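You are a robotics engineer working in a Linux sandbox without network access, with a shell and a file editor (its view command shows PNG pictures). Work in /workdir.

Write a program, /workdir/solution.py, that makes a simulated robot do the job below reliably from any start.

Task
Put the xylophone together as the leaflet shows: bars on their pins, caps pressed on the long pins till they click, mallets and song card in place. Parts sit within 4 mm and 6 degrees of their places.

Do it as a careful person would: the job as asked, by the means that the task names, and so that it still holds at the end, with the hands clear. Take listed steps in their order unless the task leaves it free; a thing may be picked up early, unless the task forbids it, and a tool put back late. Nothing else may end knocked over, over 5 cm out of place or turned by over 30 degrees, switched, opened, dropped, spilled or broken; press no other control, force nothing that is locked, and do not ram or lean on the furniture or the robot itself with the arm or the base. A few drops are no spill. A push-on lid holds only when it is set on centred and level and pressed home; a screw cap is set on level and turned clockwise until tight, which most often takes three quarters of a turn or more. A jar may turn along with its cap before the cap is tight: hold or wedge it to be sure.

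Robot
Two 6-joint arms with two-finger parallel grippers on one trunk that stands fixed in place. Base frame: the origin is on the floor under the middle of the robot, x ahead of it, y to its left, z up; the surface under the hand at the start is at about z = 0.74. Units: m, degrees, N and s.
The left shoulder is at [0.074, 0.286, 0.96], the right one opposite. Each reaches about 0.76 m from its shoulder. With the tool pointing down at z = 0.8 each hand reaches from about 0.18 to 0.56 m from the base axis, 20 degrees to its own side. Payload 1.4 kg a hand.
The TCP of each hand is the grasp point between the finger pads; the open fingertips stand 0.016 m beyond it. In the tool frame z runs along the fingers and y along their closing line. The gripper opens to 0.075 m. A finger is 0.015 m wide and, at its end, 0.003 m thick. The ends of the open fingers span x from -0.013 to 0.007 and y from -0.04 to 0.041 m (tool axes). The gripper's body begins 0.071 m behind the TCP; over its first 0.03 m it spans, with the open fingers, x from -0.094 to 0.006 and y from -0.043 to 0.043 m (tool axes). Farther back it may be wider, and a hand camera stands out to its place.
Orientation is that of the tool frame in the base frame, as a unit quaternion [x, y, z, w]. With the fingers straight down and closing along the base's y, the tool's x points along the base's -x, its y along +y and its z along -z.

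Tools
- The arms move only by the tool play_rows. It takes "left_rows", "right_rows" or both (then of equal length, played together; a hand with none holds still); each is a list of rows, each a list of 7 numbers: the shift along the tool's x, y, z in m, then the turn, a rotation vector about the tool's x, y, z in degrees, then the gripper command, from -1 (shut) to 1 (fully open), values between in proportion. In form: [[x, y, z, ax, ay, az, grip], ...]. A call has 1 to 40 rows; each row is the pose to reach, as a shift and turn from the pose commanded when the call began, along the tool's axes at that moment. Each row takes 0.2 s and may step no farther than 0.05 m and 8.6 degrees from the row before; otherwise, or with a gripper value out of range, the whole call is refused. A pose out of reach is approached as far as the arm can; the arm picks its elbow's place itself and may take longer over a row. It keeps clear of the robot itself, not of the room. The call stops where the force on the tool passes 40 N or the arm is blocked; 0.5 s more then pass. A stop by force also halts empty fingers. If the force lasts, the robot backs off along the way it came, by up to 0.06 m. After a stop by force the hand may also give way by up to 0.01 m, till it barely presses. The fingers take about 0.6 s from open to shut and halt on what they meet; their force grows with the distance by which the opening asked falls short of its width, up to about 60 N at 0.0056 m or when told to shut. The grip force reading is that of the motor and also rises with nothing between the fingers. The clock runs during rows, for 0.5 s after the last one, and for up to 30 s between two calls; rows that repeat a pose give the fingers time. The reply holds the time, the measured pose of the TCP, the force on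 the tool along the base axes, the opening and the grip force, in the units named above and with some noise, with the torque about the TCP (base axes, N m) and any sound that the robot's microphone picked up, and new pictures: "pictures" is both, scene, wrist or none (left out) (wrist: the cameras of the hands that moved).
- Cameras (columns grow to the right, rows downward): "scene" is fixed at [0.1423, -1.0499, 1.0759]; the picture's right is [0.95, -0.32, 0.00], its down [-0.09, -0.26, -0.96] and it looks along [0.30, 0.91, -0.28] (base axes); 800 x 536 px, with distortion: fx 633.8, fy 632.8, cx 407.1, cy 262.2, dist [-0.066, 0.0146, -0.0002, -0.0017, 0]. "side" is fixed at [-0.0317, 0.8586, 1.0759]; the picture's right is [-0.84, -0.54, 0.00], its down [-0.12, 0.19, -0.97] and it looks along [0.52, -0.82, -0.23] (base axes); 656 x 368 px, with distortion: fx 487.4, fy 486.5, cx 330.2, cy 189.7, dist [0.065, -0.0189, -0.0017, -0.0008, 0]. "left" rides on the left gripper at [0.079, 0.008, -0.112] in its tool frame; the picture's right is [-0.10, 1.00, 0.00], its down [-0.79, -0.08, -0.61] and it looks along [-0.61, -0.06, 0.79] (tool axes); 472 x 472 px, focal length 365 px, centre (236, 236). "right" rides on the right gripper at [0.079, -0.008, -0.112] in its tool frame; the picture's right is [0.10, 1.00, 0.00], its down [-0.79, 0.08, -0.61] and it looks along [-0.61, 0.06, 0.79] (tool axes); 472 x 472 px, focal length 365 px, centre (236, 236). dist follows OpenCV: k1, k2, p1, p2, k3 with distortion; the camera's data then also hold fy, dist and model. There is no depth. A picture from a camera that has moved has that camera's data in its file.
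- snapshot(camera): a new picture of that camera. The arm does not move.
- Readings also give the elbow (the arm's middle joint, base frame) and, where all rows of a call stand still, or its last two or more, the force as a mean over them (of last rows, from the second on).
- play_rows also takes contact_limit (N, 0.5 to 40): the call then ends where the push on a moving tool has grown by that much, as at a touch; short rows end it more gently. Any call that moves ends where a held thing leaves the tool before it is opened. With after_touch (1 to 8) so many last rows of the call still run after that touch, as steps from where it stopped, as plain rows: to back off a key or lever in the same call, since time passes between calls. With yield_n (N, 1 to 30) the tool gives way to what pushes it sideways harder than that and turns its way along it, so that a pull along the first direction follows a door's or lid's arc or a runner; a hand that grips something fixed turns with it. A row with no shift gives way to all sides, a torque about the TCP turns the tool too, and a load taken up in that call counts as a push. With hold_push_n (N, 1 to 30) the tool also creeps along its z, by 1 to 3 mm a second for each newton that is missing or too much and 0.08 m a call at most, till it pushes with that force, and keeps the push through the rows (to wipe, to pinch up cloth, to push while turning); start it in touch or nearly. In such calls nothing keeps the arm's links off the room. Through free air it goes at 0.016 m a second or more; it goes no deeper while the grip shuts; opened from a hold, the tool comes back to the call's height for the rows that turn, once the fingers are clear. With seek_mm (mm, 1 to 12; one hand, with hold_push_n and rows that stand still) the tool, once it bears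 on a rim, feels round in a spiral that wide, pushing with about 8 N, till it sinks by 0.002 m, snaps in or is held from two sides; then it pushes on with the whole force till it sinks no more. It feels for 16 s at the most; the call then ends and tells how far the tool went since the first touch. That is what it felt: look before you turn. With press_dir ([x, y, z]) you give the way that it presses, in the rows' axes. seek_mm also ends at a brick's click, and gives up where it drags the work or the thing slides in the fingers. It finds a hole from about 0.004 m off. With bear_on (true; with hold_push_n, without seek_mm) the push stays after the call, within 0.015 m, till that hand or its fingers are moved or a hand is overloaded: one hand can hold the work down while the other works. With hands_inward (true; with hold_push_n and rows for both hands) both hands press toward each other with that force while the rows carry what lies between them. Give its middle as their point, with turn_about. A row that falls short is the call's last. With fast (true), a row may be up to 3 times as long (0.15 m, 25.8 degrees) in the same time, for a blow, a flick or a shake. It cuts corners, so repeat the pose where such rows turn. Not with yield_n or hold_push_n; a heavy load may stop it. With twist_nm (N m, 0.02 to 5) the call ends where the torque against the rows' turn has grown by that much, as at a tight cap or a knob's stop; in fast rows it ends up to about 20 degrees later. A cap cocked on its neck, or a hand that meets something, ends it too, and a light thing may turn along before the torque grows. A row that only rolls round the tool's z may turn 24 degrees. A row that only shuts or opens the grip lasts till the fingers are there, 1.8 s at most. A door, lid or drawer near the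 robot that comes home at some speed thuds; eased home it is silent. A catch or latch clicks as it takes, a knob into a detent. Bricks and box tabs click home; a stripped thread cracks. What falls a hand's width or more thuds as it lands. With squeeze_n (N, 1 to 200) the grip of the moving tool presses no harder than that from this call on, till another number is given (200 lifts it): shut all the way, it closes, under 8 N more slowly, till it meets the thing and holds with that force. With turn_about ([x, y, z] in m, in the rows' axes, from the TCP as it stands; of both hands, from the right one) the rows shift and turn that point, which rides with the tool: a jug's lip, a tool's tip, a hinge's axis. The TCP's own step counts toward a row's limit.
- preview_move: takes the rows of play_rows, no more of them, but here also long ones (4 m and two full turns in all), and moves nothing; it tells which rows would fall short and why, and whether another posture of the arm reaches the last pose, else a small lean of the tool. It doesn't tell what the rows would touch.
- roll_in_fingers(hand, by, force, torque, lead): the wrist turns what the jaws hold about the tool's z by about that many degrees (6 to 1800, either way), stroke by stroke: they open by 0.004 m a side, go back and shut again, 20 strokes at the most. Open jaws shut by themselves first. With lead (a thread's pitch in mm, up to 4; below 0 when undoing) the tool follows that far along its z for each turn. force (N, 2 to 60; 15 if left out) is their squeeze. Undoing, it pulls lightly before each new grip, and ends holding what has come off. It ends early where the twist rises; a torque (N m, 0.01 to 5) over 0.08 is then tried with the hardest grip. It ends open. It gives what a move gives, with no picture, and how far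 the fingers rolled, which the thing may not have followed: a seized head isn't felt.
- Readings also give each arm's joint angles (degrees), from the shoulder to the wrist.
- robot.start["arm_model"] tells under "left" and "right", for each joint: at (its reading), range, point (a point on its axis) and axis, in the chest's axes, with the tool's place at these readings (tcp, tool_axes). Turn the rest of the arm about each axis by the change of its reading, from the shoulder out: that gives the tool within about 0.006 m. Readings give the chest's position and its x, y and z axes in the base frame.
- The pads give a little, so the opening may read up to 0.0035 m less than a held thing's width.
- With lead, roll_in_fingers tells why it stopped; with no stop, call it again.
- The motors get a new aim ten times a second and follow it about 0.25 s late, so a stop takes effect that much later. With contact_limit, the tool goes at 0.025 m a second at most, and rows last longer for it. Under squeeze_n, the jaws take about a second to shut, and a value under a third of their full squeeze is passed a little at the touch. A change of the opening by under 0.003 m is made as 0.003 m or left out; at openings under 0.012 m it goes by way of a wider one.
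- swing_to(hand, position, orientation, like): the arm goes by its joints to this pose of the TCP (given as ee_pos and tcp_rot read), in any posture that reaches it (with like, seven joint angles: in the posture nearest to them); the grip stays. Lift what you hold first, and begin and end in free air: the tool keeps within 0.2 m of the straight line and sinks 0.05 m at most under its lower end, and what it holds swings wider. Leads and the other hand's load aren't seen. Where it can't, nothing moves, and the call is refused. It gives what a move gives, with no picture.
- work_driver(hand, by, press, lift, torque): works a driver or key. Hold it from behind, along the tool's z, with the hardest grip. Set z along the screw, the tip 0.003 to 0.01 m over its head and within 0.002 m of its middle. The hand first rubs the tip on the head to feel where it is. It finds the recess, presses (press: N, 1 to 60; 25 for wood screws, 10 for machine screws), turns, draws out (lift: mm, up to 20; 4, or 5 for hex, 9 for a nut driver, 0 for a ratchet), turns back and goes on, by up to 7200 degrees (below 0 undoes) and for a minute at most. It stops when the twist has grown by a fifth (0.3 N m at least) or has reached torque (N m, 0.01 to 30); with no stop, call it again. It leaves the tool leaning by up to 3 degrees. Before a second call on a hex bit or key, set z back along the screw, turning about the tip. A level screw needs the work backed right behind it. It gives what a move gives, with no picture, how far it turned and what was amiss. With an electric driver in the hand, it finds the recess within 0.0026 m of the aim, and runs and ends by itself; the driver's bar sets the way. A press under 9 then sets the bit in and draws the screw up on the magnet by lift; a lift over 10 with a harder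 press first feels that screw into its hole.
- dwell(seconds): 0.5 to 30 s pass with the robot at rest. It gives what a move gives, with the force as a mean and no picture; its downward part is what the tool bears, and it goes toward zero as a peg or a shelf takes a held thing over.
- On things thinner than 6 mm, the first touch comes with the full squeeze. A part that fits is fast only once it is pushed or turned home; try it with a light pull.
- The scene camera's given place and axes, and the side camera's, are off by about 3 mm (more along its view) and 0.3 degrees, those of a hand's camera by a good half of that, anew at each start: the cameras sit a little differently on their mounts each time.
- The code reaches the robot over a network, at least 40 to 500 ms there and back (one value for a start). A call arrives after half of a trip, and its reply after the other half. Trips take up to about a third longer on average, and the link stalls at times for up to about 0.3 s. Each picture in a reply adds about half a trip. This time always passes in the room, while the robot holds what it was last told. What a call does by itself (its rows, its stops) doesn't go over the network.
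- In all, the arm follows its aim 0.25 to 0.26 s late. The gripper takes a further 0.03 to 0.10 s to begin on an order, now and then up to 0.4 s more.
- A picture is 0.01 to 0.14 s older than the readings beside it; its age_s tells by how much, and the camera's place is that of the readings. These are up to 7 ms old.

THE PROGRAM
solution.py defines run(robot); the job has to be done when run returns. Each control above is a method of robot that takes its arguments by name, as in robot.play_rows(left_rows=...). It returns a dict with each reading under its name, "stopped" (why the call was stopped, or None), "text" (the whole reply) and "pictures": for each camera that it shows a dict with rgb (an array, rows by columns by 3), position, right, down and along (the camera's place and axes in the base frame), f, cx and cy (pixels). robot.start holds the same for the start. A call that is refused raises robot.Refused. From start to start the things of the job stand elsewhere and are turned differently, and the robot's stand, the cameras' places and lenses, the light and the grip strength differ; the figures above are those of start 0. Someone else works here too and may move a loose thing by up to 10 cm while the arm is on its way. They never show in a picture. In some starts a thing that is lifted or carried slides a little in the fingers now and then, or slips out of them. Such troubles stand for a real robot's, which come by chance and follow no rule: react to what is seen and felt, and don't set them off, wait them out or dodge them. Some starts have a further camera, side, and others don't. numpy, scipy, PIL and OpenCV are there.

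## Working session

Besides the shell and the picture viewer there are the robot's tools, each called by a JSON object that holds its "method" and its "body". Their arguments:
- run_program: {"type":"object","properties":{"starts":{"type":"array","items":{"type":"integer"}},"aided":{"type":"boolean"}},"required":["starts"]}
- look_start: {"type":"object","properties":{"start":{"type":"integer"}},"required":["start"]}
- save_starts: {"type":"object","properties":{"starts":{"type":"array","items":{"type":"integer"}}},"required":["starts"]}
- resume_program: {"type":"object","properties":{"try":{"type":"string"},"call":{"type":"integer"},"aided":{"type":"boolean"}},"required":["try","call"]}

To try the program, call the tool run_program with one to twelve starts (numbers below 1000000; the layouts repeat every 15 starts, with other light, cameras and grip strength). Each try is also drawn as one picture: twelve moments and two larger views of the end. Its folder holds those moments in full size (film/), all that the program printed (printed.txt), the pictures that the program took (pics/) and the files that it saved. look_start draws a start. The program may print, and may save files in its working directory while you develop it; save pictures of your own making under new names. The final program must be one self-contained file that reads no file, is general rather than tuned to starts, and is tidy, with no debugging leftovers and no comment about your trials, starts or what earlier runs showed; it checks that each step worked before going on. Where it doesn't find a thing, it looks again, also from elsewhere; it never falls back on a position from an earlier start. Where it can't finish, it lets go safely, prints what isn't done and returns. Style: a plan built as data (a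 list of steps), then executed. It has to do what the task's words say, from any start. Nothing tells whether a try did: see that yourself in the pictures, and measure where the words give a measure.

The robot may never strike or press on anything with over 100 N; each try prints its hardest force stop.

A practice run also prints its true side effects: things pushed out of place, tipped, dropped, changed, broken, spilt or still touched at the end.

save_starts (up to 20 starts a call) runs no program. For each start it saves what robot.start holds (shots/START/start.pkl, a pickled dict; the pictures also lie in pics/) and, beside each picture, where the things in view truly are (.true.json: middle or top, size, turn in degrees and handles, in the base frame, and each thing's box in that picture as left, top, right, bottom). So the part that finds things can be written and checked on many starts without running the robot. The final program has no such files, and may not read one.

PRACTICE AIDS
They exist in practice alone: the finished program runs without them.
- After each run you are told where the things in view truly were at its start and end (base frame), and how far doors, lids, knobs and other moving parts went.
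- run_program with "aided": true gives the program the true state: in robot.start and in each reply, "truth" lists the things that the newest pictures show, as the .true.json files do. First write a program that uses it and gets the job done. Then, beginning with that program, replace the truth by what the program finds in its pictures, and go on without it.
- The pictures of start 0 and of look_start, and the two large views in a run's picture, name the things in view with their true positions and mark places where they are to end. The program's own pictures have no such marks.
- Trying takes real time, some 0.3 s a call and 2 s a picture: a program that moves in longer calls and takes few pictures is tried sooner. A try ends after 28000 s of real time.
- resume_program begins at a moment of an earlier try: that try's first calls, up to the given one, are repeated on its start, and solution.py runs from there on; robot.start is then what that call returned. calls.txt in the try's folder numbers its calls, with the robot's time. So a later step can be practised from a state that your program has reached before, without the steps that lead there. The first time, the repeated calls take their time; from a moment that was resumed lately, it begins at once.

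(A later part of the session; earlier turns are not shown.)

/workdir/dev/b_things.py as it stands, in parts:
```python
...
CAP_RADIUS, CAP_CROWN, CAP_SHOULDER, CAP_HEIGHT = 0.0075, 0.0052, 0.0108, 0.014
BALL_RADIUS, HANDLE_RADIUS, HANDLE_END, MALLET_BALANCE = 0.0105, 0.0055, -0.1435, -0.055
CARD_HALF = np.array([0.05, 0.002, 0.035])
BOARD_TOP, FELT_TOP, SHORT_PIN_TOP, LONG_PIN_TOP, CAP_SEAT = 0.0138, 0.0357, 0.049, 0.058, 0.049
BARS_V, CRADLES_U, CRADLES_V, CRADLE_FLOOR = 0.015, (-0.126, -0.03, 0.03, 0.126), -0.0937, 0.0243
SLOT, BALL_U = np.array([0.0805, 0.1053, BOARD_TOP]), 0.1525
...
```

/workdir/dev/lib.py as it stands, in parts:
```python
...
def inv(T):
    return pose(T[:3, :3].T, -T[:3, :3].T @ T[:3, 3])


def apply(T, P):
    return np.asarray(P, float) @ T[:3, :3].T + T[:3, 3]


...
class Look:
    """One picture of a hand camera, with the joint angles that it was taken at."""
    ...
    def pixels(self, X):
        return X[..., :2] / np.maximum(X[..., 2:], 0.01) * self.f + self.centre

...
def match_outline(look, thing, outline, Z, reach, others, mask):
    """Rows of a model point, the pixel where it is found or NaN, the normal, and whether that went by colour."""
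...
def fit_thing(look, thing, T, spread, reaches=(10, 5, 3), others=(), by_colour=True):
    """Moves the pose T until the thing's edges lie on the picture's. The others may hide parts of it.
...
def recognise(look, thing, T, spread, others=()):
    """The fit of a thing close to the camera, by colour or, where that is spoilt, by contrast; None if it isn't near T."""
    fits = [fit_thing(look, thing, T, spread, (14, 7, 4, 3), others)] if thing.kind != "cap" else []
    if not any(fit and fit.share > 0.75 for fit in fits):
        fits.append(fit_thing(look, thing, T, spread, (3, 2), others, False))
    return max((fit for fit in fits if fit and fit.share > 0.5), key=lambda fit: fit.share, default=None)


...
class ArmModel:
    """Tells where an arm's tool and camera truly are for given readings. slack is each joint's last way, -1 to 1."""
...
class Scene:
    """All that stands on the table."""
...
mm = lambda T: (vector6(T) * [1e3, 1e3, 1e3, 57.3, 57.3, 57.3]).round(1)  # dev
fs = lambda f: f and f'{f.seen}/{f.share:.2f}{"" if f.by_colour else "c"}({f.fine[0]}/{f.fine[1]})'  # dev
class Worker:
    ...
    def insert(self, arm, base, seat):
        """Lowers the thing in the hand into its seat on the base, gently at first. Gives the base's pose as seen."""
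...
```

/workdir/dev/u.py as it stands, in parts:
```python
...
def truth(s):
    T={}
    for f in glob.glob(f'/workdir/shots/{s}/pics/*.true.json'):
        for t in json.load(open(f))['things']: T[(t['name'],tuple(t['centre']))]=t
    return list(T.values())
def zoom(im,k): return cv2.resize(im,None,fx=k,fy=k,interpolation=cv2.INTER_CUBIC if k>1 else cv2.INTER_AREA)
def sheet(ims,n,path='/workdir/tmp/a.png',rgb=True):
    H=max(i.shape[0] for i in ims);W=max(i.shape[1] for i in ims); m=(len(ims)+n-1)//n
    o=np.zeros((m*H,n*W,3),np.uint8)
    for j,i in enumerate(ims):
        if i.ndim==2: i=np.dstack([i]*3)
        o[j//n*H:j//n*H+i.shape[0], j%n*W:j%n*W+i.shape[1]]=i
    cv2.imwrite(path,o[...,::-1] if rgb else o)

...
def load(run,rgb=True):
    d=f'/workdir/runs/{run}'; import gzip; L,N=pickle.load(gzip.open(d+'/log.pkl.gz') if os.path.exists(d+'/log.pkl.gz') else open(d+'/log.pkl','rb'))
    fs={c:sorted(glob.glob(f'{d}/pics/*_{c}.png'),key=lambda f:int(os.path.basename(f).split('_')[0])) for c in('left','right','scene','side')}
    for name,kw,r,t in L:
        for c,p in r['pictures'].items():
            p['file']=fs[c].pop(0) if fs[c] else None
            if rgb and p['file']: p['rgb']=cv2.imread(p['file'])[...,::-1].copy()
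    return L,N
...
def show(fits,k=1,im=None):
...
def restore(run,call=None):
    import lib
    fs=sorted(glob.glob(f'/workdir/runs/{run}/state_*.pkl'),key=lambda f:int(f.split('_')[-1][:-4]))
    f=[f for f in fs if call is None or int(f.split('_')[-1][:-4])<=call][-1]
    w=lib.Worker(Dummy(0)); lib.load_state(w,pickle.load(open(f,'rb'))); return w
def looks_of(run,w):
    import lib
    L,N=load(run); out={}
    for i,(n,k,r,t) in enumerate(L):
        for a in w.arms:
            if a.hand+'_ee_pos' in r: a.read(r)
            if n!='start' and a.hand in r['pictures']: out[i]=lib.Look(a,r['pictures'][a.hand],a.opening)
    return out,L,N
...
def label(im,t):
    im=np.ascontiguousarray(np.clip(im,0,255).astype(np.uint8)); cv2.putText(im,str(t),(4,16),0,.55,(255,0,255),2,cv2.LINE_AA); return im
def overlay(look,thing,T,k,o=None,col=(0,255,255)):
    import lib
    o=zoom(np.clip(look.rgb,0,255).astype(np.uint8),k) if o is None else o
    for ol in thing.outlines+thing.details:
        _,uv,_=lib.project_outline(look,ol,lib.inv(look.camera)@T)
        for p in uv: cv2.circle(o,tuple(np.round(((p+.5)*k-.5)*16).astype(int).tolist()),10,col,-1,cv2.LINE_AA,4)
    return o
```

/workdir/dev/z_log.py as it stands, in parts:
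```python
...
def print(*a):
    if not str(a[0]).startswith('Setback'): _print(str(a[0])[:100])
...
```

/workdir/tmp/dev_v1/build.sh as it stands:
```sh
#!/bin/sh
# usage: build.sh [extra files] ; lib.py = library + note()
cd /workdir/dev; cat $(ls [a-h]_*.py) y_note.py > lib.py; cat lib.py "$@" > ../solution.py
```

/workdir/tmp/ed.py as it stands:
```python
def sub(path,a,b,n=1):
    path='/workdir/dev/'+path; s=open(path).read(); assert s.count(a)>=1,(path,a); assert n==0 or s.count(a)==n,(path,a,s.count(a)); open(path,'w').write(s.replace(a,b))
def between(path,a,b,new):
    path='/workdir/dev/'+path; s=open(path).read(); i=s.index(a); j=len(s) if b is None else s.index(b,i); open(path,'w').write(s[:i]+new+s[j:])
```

View /workdir/tmp/a.png

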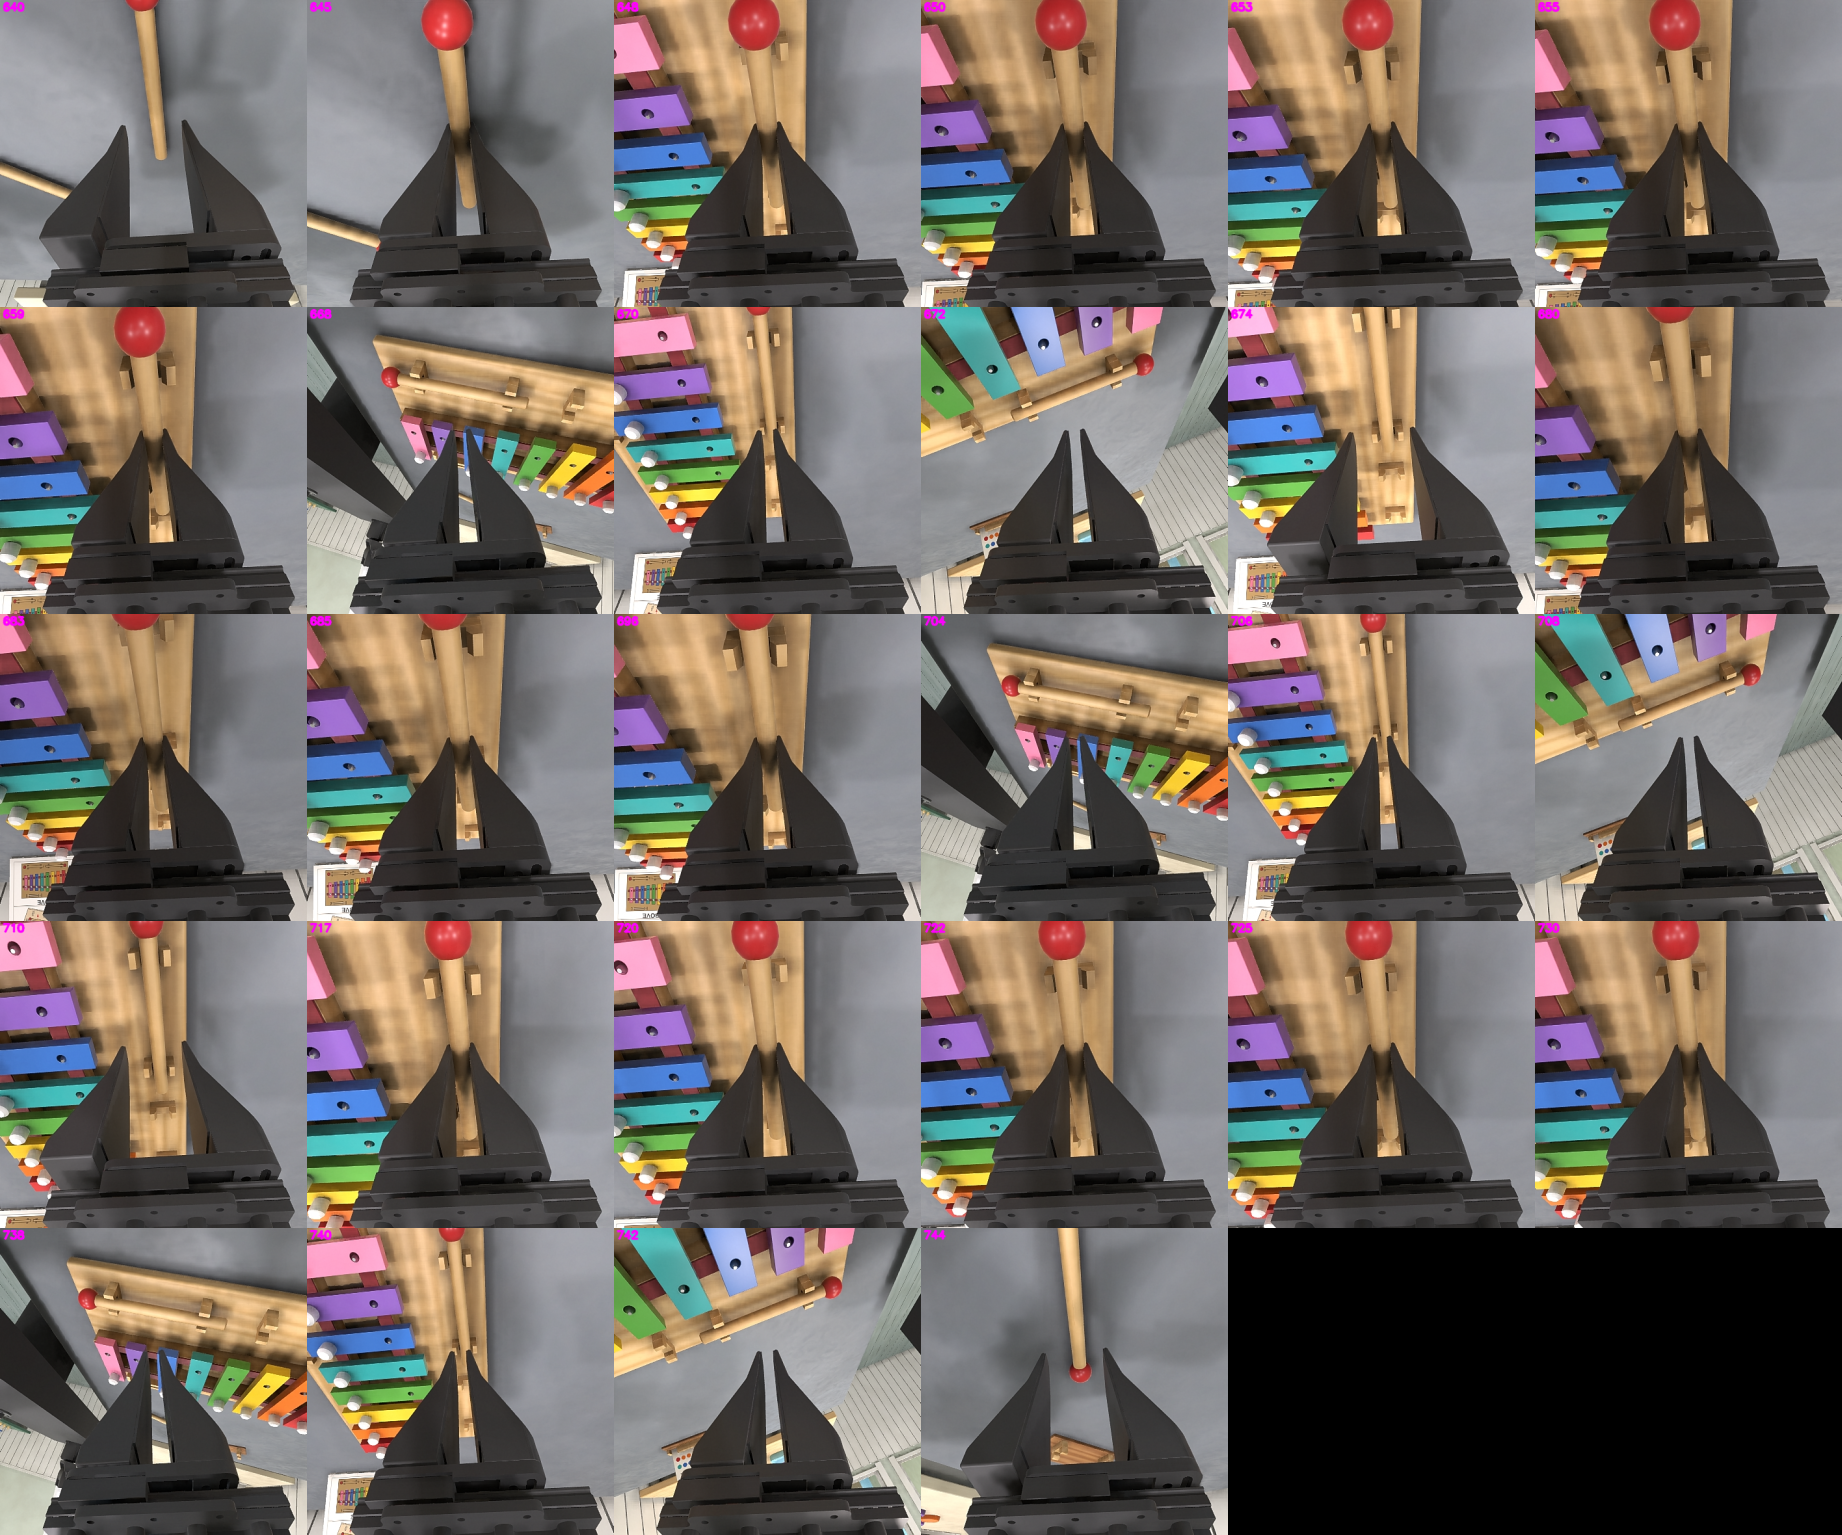

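```bash
cd /workdir; cat > tmp/h1.py <<'E'
import re,glob,numpy as np
for d in sorted(glob.glob('runs/012_*')):
    prev=None
    for l in open(d+'/notes.txt'):
        w=l.split()
        if len(w)<2: continue
        if w[1]=='GRASP': prev=None; missed=False
        if w[1]=='MISS': missed=True
        if w[1]=='SLID': prev=np.zeros(6)
        if w[1]=='held' and w[3]=='bar':
            v=[np.array(x.split(),float) for x in re.findall(r'\[(.*?)\]',l)]
            if len(v)<2: print(d[-2:],l.strip()[:150]); continue
            if prev is not None and (np.abs(v[1]-prev)>[1.5,1,2,2,2.5,1.5]).any(): print(d[-2:],'M' if missed else ' ',prev,'->',l.strip()[:150])
            prev=v[1]
E
python tmp/h1.py; python - <<'E'
import sys; sys.path.insert(0,'/workdir/dev')
from u import *
for t in truth(0):
    if 'bar' not in t['name']: print(t['name'],t['size'],t['centre'],t.get('handles'))
E
```

```text
45   [ 0.9 -0.8 -0.7 -0.2  0.7  0.1] -> 428 held pink bar 42/0.93(15/37) [-2.1 -0.6  1.2  0.1  2.   0.1] 42/0.93(16/37) [-2.1 -0.7  1.3  0.3  2.   0.1]
46   [-0.2  1.6  0.2 -0.1  0.  -0.3] -> 200 held yellow bar 44/0.79(29/38) [-0.3  1.5  0.3  0.   0.1 -0.3] 47/0.85(23/38) [-3.2  1.3  2.7  0.1  0.7 -0.1]
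50   [-1.3 -0.6  0.1 -0.1  0.1  0. ] -> 217 held yellow bar 44/0.79(33/38) [-1.3 -0.6  0.1  0.1  0.1 -0.1] 45/0.82(22/38) [-4.6 -0.7  2.3 -0.   1.1  0.1]
50   [-4.6 -0.7  2.3 -0.   1.1  0.1] -> 220 held yellow bar 46/0.82(34/38) [-1.4 -0.6  0.2  0.1  0.1 -0. ] 46/0.82(32/38) [-1.3 -0.6  0.1  0.1  0.1 -0.1]
52   [-0.4  0.7 -1.   0.1  0.2  0.1] -> 576 held purple bar 44/0.94(16/38) [-3.8  0.6  1.3 -0.   2.1  0.2] 44/0.94(20/38) [-4.2  0.5  2.   0.   1.8  0.2]
52   [-4.2  0.5  2.   0.   1.8  0.2] -> 579 held purple bar 48/0.98(32/38) [-0.5  0.6 -0.8  0.1  0.1  0. ] 48/0.98(33/38) [-0.4  0.7 -1.1  0.2  0.2 -0. ]
52   [-0.4  0.7 -1.1  0.2  0.2 -0. ] -> 582 held purple bar 43/0.91(21/38) [-3.2  0.5  1.  -0.   1.6  0.2] 43/0.91(20/38) [-3.8  0.5  1.6 -0.5  1.6  0.3]
52 M [ 0.2 -0.  -0.1 -0.3 -0.4  0.1] -> 673 held purple bar 44/0.94(18/38) [ 0.8  0.  -0.7 -0.  -3.4  0. ] 46/0.94(20/38) [ 0.5 -0.   0.1  0.1 -4.1 -0.1]
53   [-1.  -1.4  0.4  0.1 -0.1  0.3] -> 515 held purple bar 47/0.96(19/37) [-2.6 -1.5  1.2 -0.2  0.8  0.4] 47/0.94(19/37) [-2.9 -1.5  1.7 -0.4  0.5  0.5]
53   [-0.3  0.6  0.2  0.3  0.3  0. ] -> 550 held pink bar 35/0.78(14/38) [-4.   0.7  2.3  0.1  4.1 -0.1] 35/0.78(18/38) [-4.3  0.7  2.9  0.3  3.8 -0.1]
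53   [-4.3  0.7  2.9  0.3  3.8 -0.1] -> 557 held pink bar 36/0.77(35/38) [-0.3  0.6  0.3  0.   0.3  0.1] 68/0.80c(68/85) [-0.1  0.6 -0.1  0.2  0.5 -0. ]
53   [-0.1  0.6 -0.1  0.2  0.5 -0. ] -> 560 held pink bar 42/0.93(3/38) [-4.2  0.8  1.5  0.2  2.9 -0.3] 35/0.78(18/38) [-4.3  0.7  3.   0.4  3.8 -0.2]
53 M [-4.3  0.7  2.9  0.2  3.9 -0.1] -> 591 held pink bar 42/0.93(7/38) [-3.3  0.7  0.9  0.1 -2.2 -0.2] 44/0.94(12/38) [-4.1  0.7  2.8  0.2 -2.9 -0. ]
53 M [-0.1  0.   0.4  0.  -0.3  0. ] -> 609 held pink bar 43/0.90(17/37) [ 2.  -0.1 -1.3  0.1 -7.3 -0. ] 38/0.78(23/37) [ 3.4 -0.1 -0.8 -0.3 -9.8  0.1]
53 M [ 3.6 -0.1 -1.3 -0.3 -9.7  0.1] -> 623 held pink bar 38/0.81(22/37) [ 2.2 -0.2 -1.6  0.2 -5.4 -0. ] 44/0.90(16/37) [ 1.8  0.  -0.1 -0.1 -8.7 -0.1]
53 M [0. 0. 0. 0. 0. 0.] -> 641 held pink bar 45/0.94(21/36) [ 1.7 -0.2 -1.5 -0.1 -4.7  0.1] 45/0.94(23/35) [ 1.6 -0.1 -0.7 -0.4 -6.2  0.1]
55 184 held red bar None None None None
55 187 held red bar None None None None
55   [ 2.4 -0.  -0.8 -0.4  0.3 -0.4] -> 513 held pink bar 41/0.91(21/37) [-0.1  0.1  0.6  0.1  1.9 -0.6] 42/0.91(20/37) [-0.2  0.1  0.9  0.4  1.7 -0.6]
55   [-0.2  0.1  0.9  0.4  1.7 -0.6] -> 515 held pink bar 40/0.89(22/37) [-0.3  0.2  0.9  0.   2.  -0.6] 67/0.80c(67/84) [ 2.5  0.  -1.  -0.1  0.7 -0.5]
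55   [ 2.5  0.  -1.  -0.1  0.7 -0.5] -> 524 held pink bar 40/0.89(20/37) [-0.3  0.2  0.9  0.1  1.8 -0.7] 40/0.89(20/37) [-0.4  0.1  1.1  0.2  2.  -0.6]
55   [-0.4  0.1  1.1  0.2  2.  -0.6] -> 533 held pink bar 40/0.89(22/37) [-0.4  0.1  1.   0.1  2.  -0.6] 74/0.88c(74/84) [ 2.6  0.  -1.1  0.1  0.6 -0.5]
55 M [ 2.6  0.1 -1.1 -0.1  0.5 -0.6] -> 547 held pink bar 41/0.93(21/37) [-0.3  0.1  0.8  0.1  1.8 -0.6] 41/0.93(22/37) [-0.4  0.1  1.3  0.4  1.5 -0.6]
55 M [-0.4  0.1  1.3  0.4  1.5 -0.6] -> 557 held pink bar 39/0.89(18/37) [-0.3  0.2  0.8  0.1  1.8 -0.7] 74/0.89c(74/83) [ 2.6  0.  -1.1  0.2  0.5 -0.6]
55 M [ 2.6  0.  -1.1  0.2  0.5 -0.6] -> 563 held pink bar 40/0.91(22/37) [-0.3  0.2  1.   0.1  1.8 -0.7] 40/0.91(20/37) [-0.4  0.2  1.2  0.3  1.6 -0.7]
xylophone frame [0.35, 0.24, 0.058] [0.562, 0.002, 0.769] None
xylophone mallet [0.154, 0.021, 0.021] [0.757, -0.303, 0.754] None
xylophone mallet [0.154, 0.021, 0.021] [0.318, -0.248, 0.755] None
song card [0.1, 0.004, 0.07] [0.572, 0.49, 0.781] None
pin cap [0.015, 0.015, 0.014] [0.372, 0.226, 0.747] None
pin cap [0.015, 0.015, 0.014] [0.55, 0.423, 0.747] None
pin cap [0.015, 0.015, 0.014] [0.325, -0.013, 0.747] None
pin cap [0.015, 0.015, 0.014] [0.459, 0.269, 0.747] None
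```

```bash
cd /workdir; cat >> dev/u.py <<'E'
def cases(run,w=None):
    """the recorded fit inputs of a run, as (call, look, thing, T, spread, others)"""
    import lib,copy
    w=w or restore(run); looks,L,N=looks_of(run,w); by={t.name:t for t in w.scene.things}; out=[]
    for n in N:
        if n[1]=='fit':
            call,_,name,T,spread,others,cam,q,slack=n
            ks=[k for k in looks if k<=call and np.abs(looks[k].q-q).max()<1e-6]
            if not ks: continue
            look=looks[ks[-1]]; look.camera=cam; look.slack=slack; look.call=ks[-1]; os=[]
            for o,To in others.items():
                c=copy.copy(by[o]); c.T=To; os.append(c)
            out.append((call,look,by[name],T,spread,os))
    return out
E
cat > tmp/h2.py <<'E'
import sys; sys.path.insert(0,'/workdir/dev')
from u import *; import lib
ims=[]
for run,calls in (('012_start52',(576,579,582)),('012_start53',(550,557,560)),('012_start55',(513,))):
  C=cases(run)
  for c in calls:
    call,look,thing,T,spread,os=[x for x in C if x[0]==c and x[2].kind=='bar'][0]
    f=lib.recognise(look,thing,T,spread,os); print(c,lib.fs(f),lib.mm(lib.inv(T)@f.T))
    o=show([f],3); ims.append(label(o[:750,350:1100],c))
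sheet([zoom(i,.62) for i in ims],4)
E
python tmp/h2.py
```

```text
576 44/0.94(16/38) [ 3.7  0.6 -0.5  0.1  2.1 -0.2]
579 48/0.98(32/38) [ 0.4  0.6  0.9 -0.1  0.1 -0. ]
582 43/0.91(21/38) [ 3.1  0.5 -0.3  0.1  1.6 -0.2]
550 35/0.78(14/38) [ 3.8  0.6 -1.4 -0.1  4.1  0.1]
557 36/0.77(35/38) [ 0.4  0.6 -0.3 -0.   0.3 -0.1]
560 42/0.93(3/38) [ 4.   0.7 -0.6 -0.2  2.9  0.2]
513 41/0.91(21/37) [-0.1  0.2 -0.7 -0.1  1.9  0.6]
```

View /workdir/tmp/a.png

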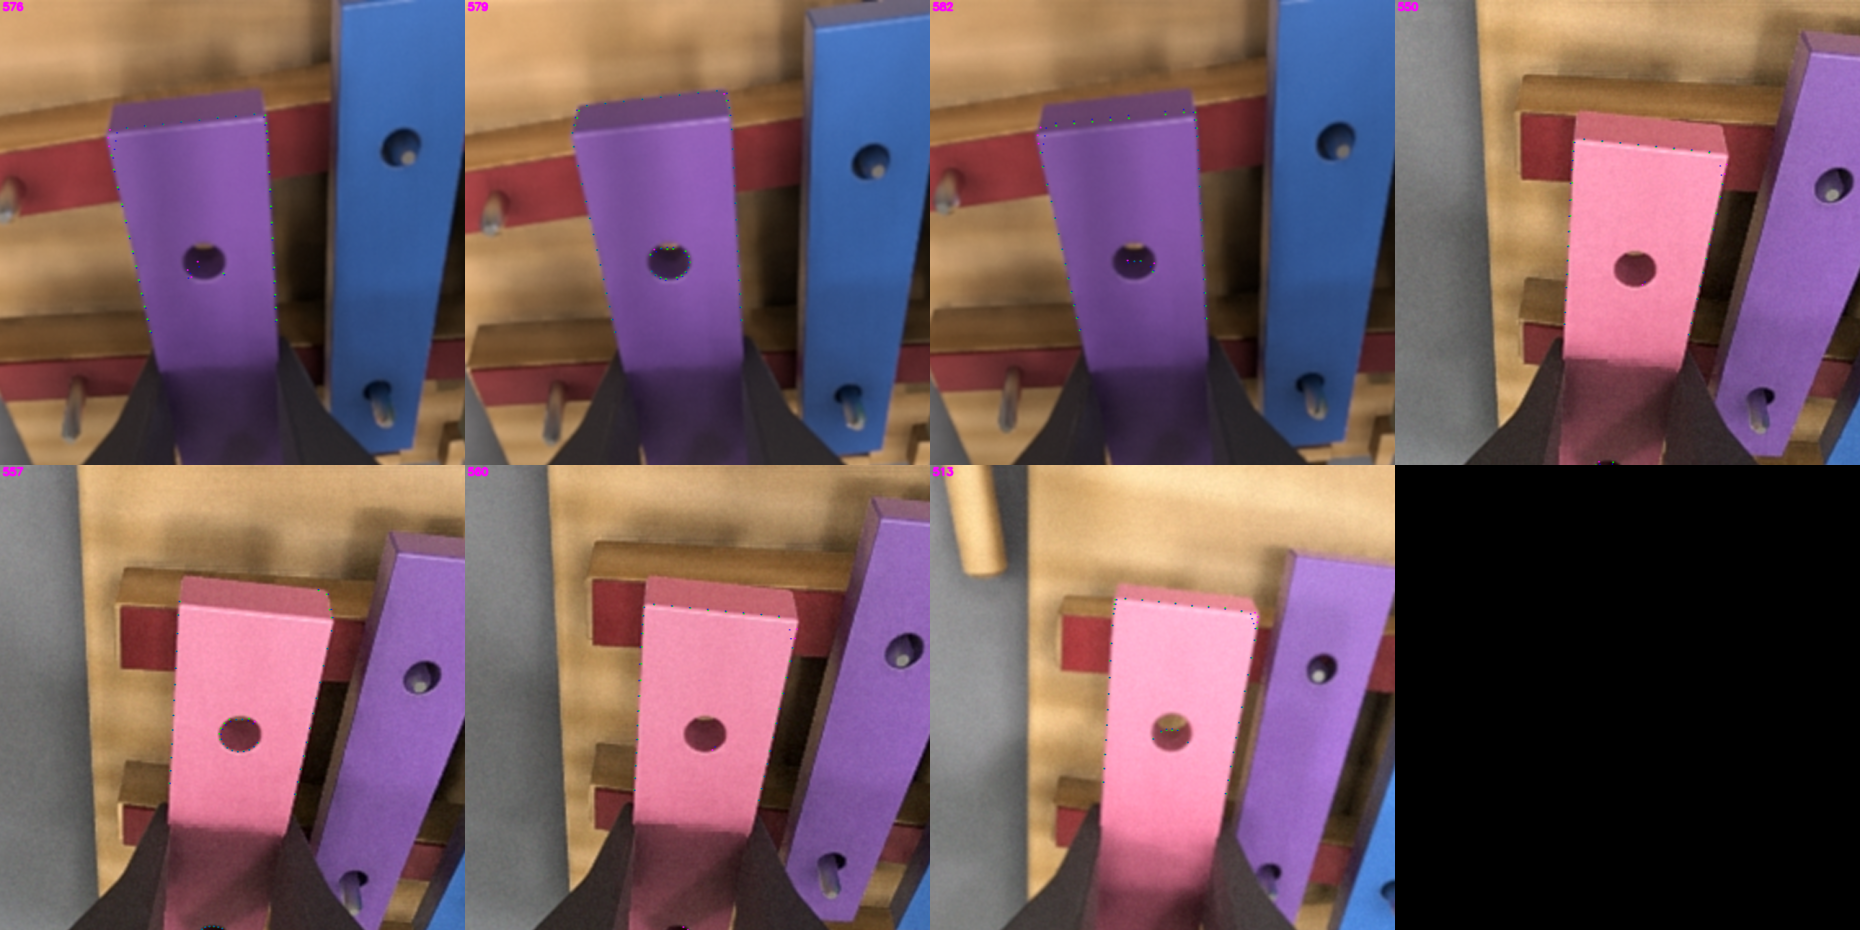

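```bash
cd /workdir; cat > tmp/mk.py <<'E'
# collects the recorded fit cases of runs into tmp/cases/<run>.pkl (without pictures)
import sys; sys.path.insert(0,'/workdir/dev')
from u import *; import lib
os.makedirs('/workdir/tmp/cases',exist_ok=True)
for run in sys.argv[1:]:
    w=restore(run); looks,L,N=looks_of(run,w); out=[]; pend=[]; state={}
    for n in N:
        if n[1]=='fit': pend.append(n)
        elif n[1]=='GRASP': state={'first':True,'missed':False}
        elif n[1]=='MISS': state['missed']=True
        elif n[1]=='SLID': state['slid']=True
        elif n[1] in('sight','held','base','SEATED') and pend:
            call,_,name,T,spread,others,cam,q,slack=pend[0]
            ks=[k for k in looks if k<=call and np.abs(looks[k].q-q).max()<1e-6]
            l=looks[ks[-1]]; h=l.arm.hand
            out.append(dict(run=run,call=ks[-1],what=n[1],name=name,T=T,spread=spread,spread2=pend[-1][4],others=others,camera=cam,q=q,slack=slack,hand=h,
                            pic={k:v for k,v in L[ks[-1]][2]['pictures'][h].items() if k!='rgb'},opening=L[ks[-1]-1][2].get(h+'_opening'),errors=l.arm.errors,balance=l.arm.balance,**state))
            if n[1]=='held': state['first']=False
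            pend=[]
    pickle.dump(out,open(f'/workdir/tmp/cases/{run}.pkl','wb')); print(run,len(out))
E
python tmp/mk.py $(ls runs | grep 012_); cat >> dev/u.py <<'E'
_SC=[]
def allcases(pat='*'):
    return [c for f in sorted(glob.glob(f'/workdir/tmp/cases/{pat}.pkl')) for c in pickle.load(open(f,'rb'))]
def opencase(c):
    import lib,copy
    if not _SC: _SC.append({t.name:t for t in lib.Scene().things})
    a=lib.ArmModel(c['hand']); a.errors,a.balance,a.slack=c['errors'],c['balance'],c['slack']
    look=lib.Look(a,dict(c['pic'],rgb=cv2.imread(c['pic']['file'])[...,::-1].copy()),c['opening']); look.camera=c['camera']; os=[]
    for o,To in c['others'].items():
        t=copy.copy(_SC[0][o]); t.T=To; os.append(t)
    return look,_SC[0][c['name']],os
E
cat > tmp/h3.py <<'E'
import sys; sys.path.insert(0,'/workdir/dev')
from u import *; import lib
# apparent radius of ball and handle in the first picture after the grasp
for c in allcases():
    if c['what']=='held' and c['first'] and 'mallet' in c['name']:
        look,thing,os=opencase(c); row=[]
        f=lib.fit_thing(look,thing,c['T'],np.array([.001,.002,.0002,.001,.002,.02]),(14,7,4,3))
        if not f: continue
        Z=f.in_camera
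        for o in thing.outlines+thing.edges:
            m=lib.match_outline(look,thing,o,Z,4,[],look.gripper); m=m[np.isfinite(m[:,3])]
            X=lib.apply(Z,m[:,:3]); d=((m[:,3:5]-look.pixels(X))*m[:,5:7]).sum(1)*X[:,2]/look.f*1e3
            row.append(f'{len(m):2d}:{np.median(d) if len(m) else 0:5.2f}')
        print(c['run'][-2:],c['call'],*row,'ball at',(Z[:3,3]*1e3).round())
E
python tmp/h3.py
```

```text
012_start45 295
012_start46 226
012_start47 251
012_start48 84
012_start49 329
012_start50 225
012_start51 198
012_start52 322
012_start53 275
012_start54 296
012_start55 220
012_start56 253
45 112 18: 0.25 14: 0.51 17: 0.15 17: 0.47 ball at [  6. -57. 104.]
45 813 17: 0.40 14: 0.55 16: 0.19 12: 0.54 ball at [  6. -58. 103.]
45 849  1: 2.09 27: 0.53  1: 1.76 23: 0.51 ball at [ -6.  38. 189.]
46 659 13: 0.23 16: 0.53 11: 0.20 13: 0.52 ball at [  7. -59.  97.]
46 693  1: 1.15 16:-0.01  2: 0.64 20: 0.07 ball at [ -5.   7. 205.]
47 705 17: 0.42 15: 0.53 15: 0.21 21: 0.71 ball at [  5. -57. 102.]
47 733  1: 0.67 16: 0.10  4: 0.16 18: 0.56 ball at [ -9.  22. 240.]
47 767 19: 0.05  0: 0.00 18: 0.13 14: 0.50 ball at [ -7. -55. 103.]
48 145 24: 0.40 11: 0.69 20: 0.33 13: 0.79 ball at [  4. -37.  98.]
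49 278  2:-1.74 31: 0.40  3:-1.48 28: 0.39 ball at [ -2.  -5. 174.]
49 645 17: 0.22 14: 0.59 16: 0.19 14: 0.96 ball at [ -6. -56. 102.]
49 717 15: 0.07  0: 0.00 15: 0.15 14: 0.48 ball at [ -6. -64. 109.]
49 750  2: 1.06 27: 0.55  2: 0.75 23: 0.64 ball at [  6.  31. 195.]
49 866  1: 0.30 26: 0.55  2: 0.53 24: 0.58 ball at [  4.  21. 185.]
49 985  1: 1.10 26: 0.22  3: 0.60 23: 0.25 ball at [  8.  39. 209.]
50 659 24: 0.49 12: 0.59 20: 0.25 16: 0.69 ball at [  4. -46. 113.]
50 697 19: 0.25  2: 0.01 16: 0.09 11: 0.33 ball at [  2. -26. 122.]
50 714  2: 0.77 26: 0.58  3: 0.09 20: 0.54 ball at [ -6.  32. 196.]
52 697 18: 0.23 13: 0.24 18: 0.15 11: 0.17 ball at [  5. -54. 100.]
52 1060 18: 0.41 12: 0.55 17: 0.13 16: 0.54 ball at [  5. -54. 100.]
52 1092  1: 0.35 27: 0.51  3: 0.24 23: 0.57 ball at [ -8.  24. 202.]
53 439 17: 0.41 14: 0.56 15: 0.25 16: 0.67 ball at [  6. -55.  99.]
53 993 17: 0.40 15: 0.26 14: 0.17 10: 0.60 ball at [  7. -55.  99.]
53 1033  0: 0.00 23: 0.45  0: 0.00 21: 0.13 ball at [ -7. -74.  93.]
54 482 24: 0.43  5: 0.38 22: 0.16 10: 0.80 ball at [  2. -38. 125.]
54 896 13: 0.39 18: 0.54 10: 0.31 18: 0.63 ball at [  6. -62. 101.]
54 926 15: 0.13 18: 0.19 13:-0.14 14: 0.10 ball at [ -8. -58.  99.]
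55 920 24: 0.22 10: 0.56 24: 0.04 10: 0.56 ball at [  6. -54. 116.]
55 994  1: 2.48 24: 0.52  0: 0.00 17: 0.27 ball at [ -9.  30. 212.]
56 256  0: 0.00 29: 0.44  0: 0.00 26: 0.52 ball at [  8. -84.  74.]
56 790  1:-0.01 25: 0.32  2:-0.41 27: 0.30 ball at [ -8.  27. 216.]
56 867  5: 0.49 22: 0.49  6: 0.48 20: 0.55 ball at [  7. -67.  92.]
```

```bash
cd /workdir; cat > tmp/e2.py <<'E'
import sys; sys.path.insert(0,'/workdir/tmp')
from ed import *
sub('b_things.py','0.0105, 0.0055, -0.1435, -0.055','0.0107, 0.006, -0.1433, -0.055')
sub('b_things.py','-0.0937, 0.0243','-0.0937, 0.0238')
E
python tmp/e2.py; cd dev; ./build.sh z_log.py; cd ..; cat > tmp/h4.py <<'E'
import sys; sys.path.insert(0,'/workdir/dev')
from u import *; import lib
ims=[]
for c in allcases():
    if c['what']=='base':
        look,thing,os=opencase(c)
        f=lib.fit_thing(look,thing,c['T'],c['spread'],(10,5,3,2),os)
        if not f or f.share<.6 or f.fine[0]<.45*f.fine[1] or f.fine[0]<10:
            print(c['run'][-2:],c['call'],c['name'],lib.fs(f),f and lib.mm(lib.inv(c['T'])@f.T))
            if not f or f.share<.4: ims.append(label(overlay(look,thing,c['T'],1),f"{c['run'][-2:]} {c['call']}"))
sheet(ims[:8],4)
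E
time python tmp/h4.py | head -70
```

```text
45 655 frame 17/0.53(115/126) [ 0.5 -0.5 -0.2  0.  -0.   0.1]
45 662 frame 17/0.53(116/125) [ 0.2 -0.3  0.5  0.  -0.  -0. ]
45 668 frame 14/0.50(112/122) [-0.4  0.4  0.1  0.   0.   0. ]
46 712 frame None None
47 554 frame 23/0.55(149/162) [-1.  -0.3 -0.1 -0.  -0.   0.1]
49 556 frame 20/0.57(38/41) [ 0.3 -0.5 -0.2  0.   0.  -0.1]
49 566 frame 15/0.44(56/75) [-0.1 -0.9  1.2  0.  -0.1  0.1]
49 1007 frame 97/0.96(13/32) [ 1.4 -0.3  0.2 -0.  -0.  -0.1]
50 470 frame 29/0.57(142/153) [ 1.3 -0.6  0.2  0.  -0.  -0.2]
50 495 frame 17/0.57(108/124) [-0.1 -0.3 -0.1  0.  -0.   0.1]
50 501 frame 15/0.54(109/128) [-0.4  0.4  0.5  0.  -0.1 -0. ]
50 582 frame 20/0.59(86/98) [-0.7 -0.1 -0.  -0.1  0.   0.1]
50 590 frame 23/0.53(80/92) [ 1.2 -0.4  0.5  0.1  0.  -0.1]
50 593 frame 26/0.55(73/94) [ 0.3  0.6 -0.2  0.   0.   0.1]
50 595 frame 23/0.59(81/98) [-1.1  0.2  0.2 -0.  -0.   0. ]
50 736 frame 108/0.96(15/43) [ 0.2 -0.3 -0.1 -0.1  0.  -0.1]
51 588 frame 15/0.37(122/140) [0.3 0.1 0.5 0.1 0.1 0.3]
51 620 frame 8/0.27(124/155) [ 0.6 -1.   0.6  0.1  0.1  0.4]
51 652 frame 6/0.21(163/198) [-0.7  0.   0.4  0.1  0.1  0.2]
52 1063 frame 21/1.00(6/9) [-0.7  1.1 -1.3  0.   0.  -0.1]
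53 747 frame 26/0.58(132/152) [-0.1 -0.2 -0.   0.  -0.1 -0.1]
53 996 frame 16/0.89(7/27) [ 0.4  1.5 -1.   0.   0.  -0.1]
54 726 frame 12/0.44(137/152) [ 0.3 -0.6  0.4  0.1  0.1  0.3]
54 728 frame 12/0.57(106/126) [-0.1 -0.   0.1 -0.   0.1  0. ]
54 731 frame 11/0.55(117/137) [0.4 0.3 0.6 0.1 0.  0. ]
54 1126 frame None None
54 1262 card stand 32/0.68(0/0) [ 2.3  0.8 -1.2  0.  -0.  -0.2]
54 1264 card stand 52/0.88(0/0) [-0.2  0.  -0.4 -0.   0.  -0.1]
54 1277 card stand 60/0.88(0/0) [-2.4  1.4  0.4 -0.   0.  -0.2]
54 1283 card stand 52/0.78(0/0) [ 0.2 -0.6 -0.2  0.   0.   0. ]
55 669 frame 21/0.58(123/142) [-0.4  0.6  0.1  0.  -0.1  0.1]
55 672 frame 18/0.55(116/146) [-0.5  0.3  0.4 -0.  -0.   0. ]
55 998 frame None None
56 614 frame 15/0.58(108/121) [-2.5  2.8  0.9  0.1 -0.1  0.5]
56 621 frame 13/0.57(106/114) [ 1.3 -1.5  0.   0.   0.  -0.3]
56 870 frame 26/1.00(9/16) [ 0.3 -0.9  0.1 -0.   0.  -0.1]
real	1m13.183s
user	1m12.664s
sys	0m2.082s
```

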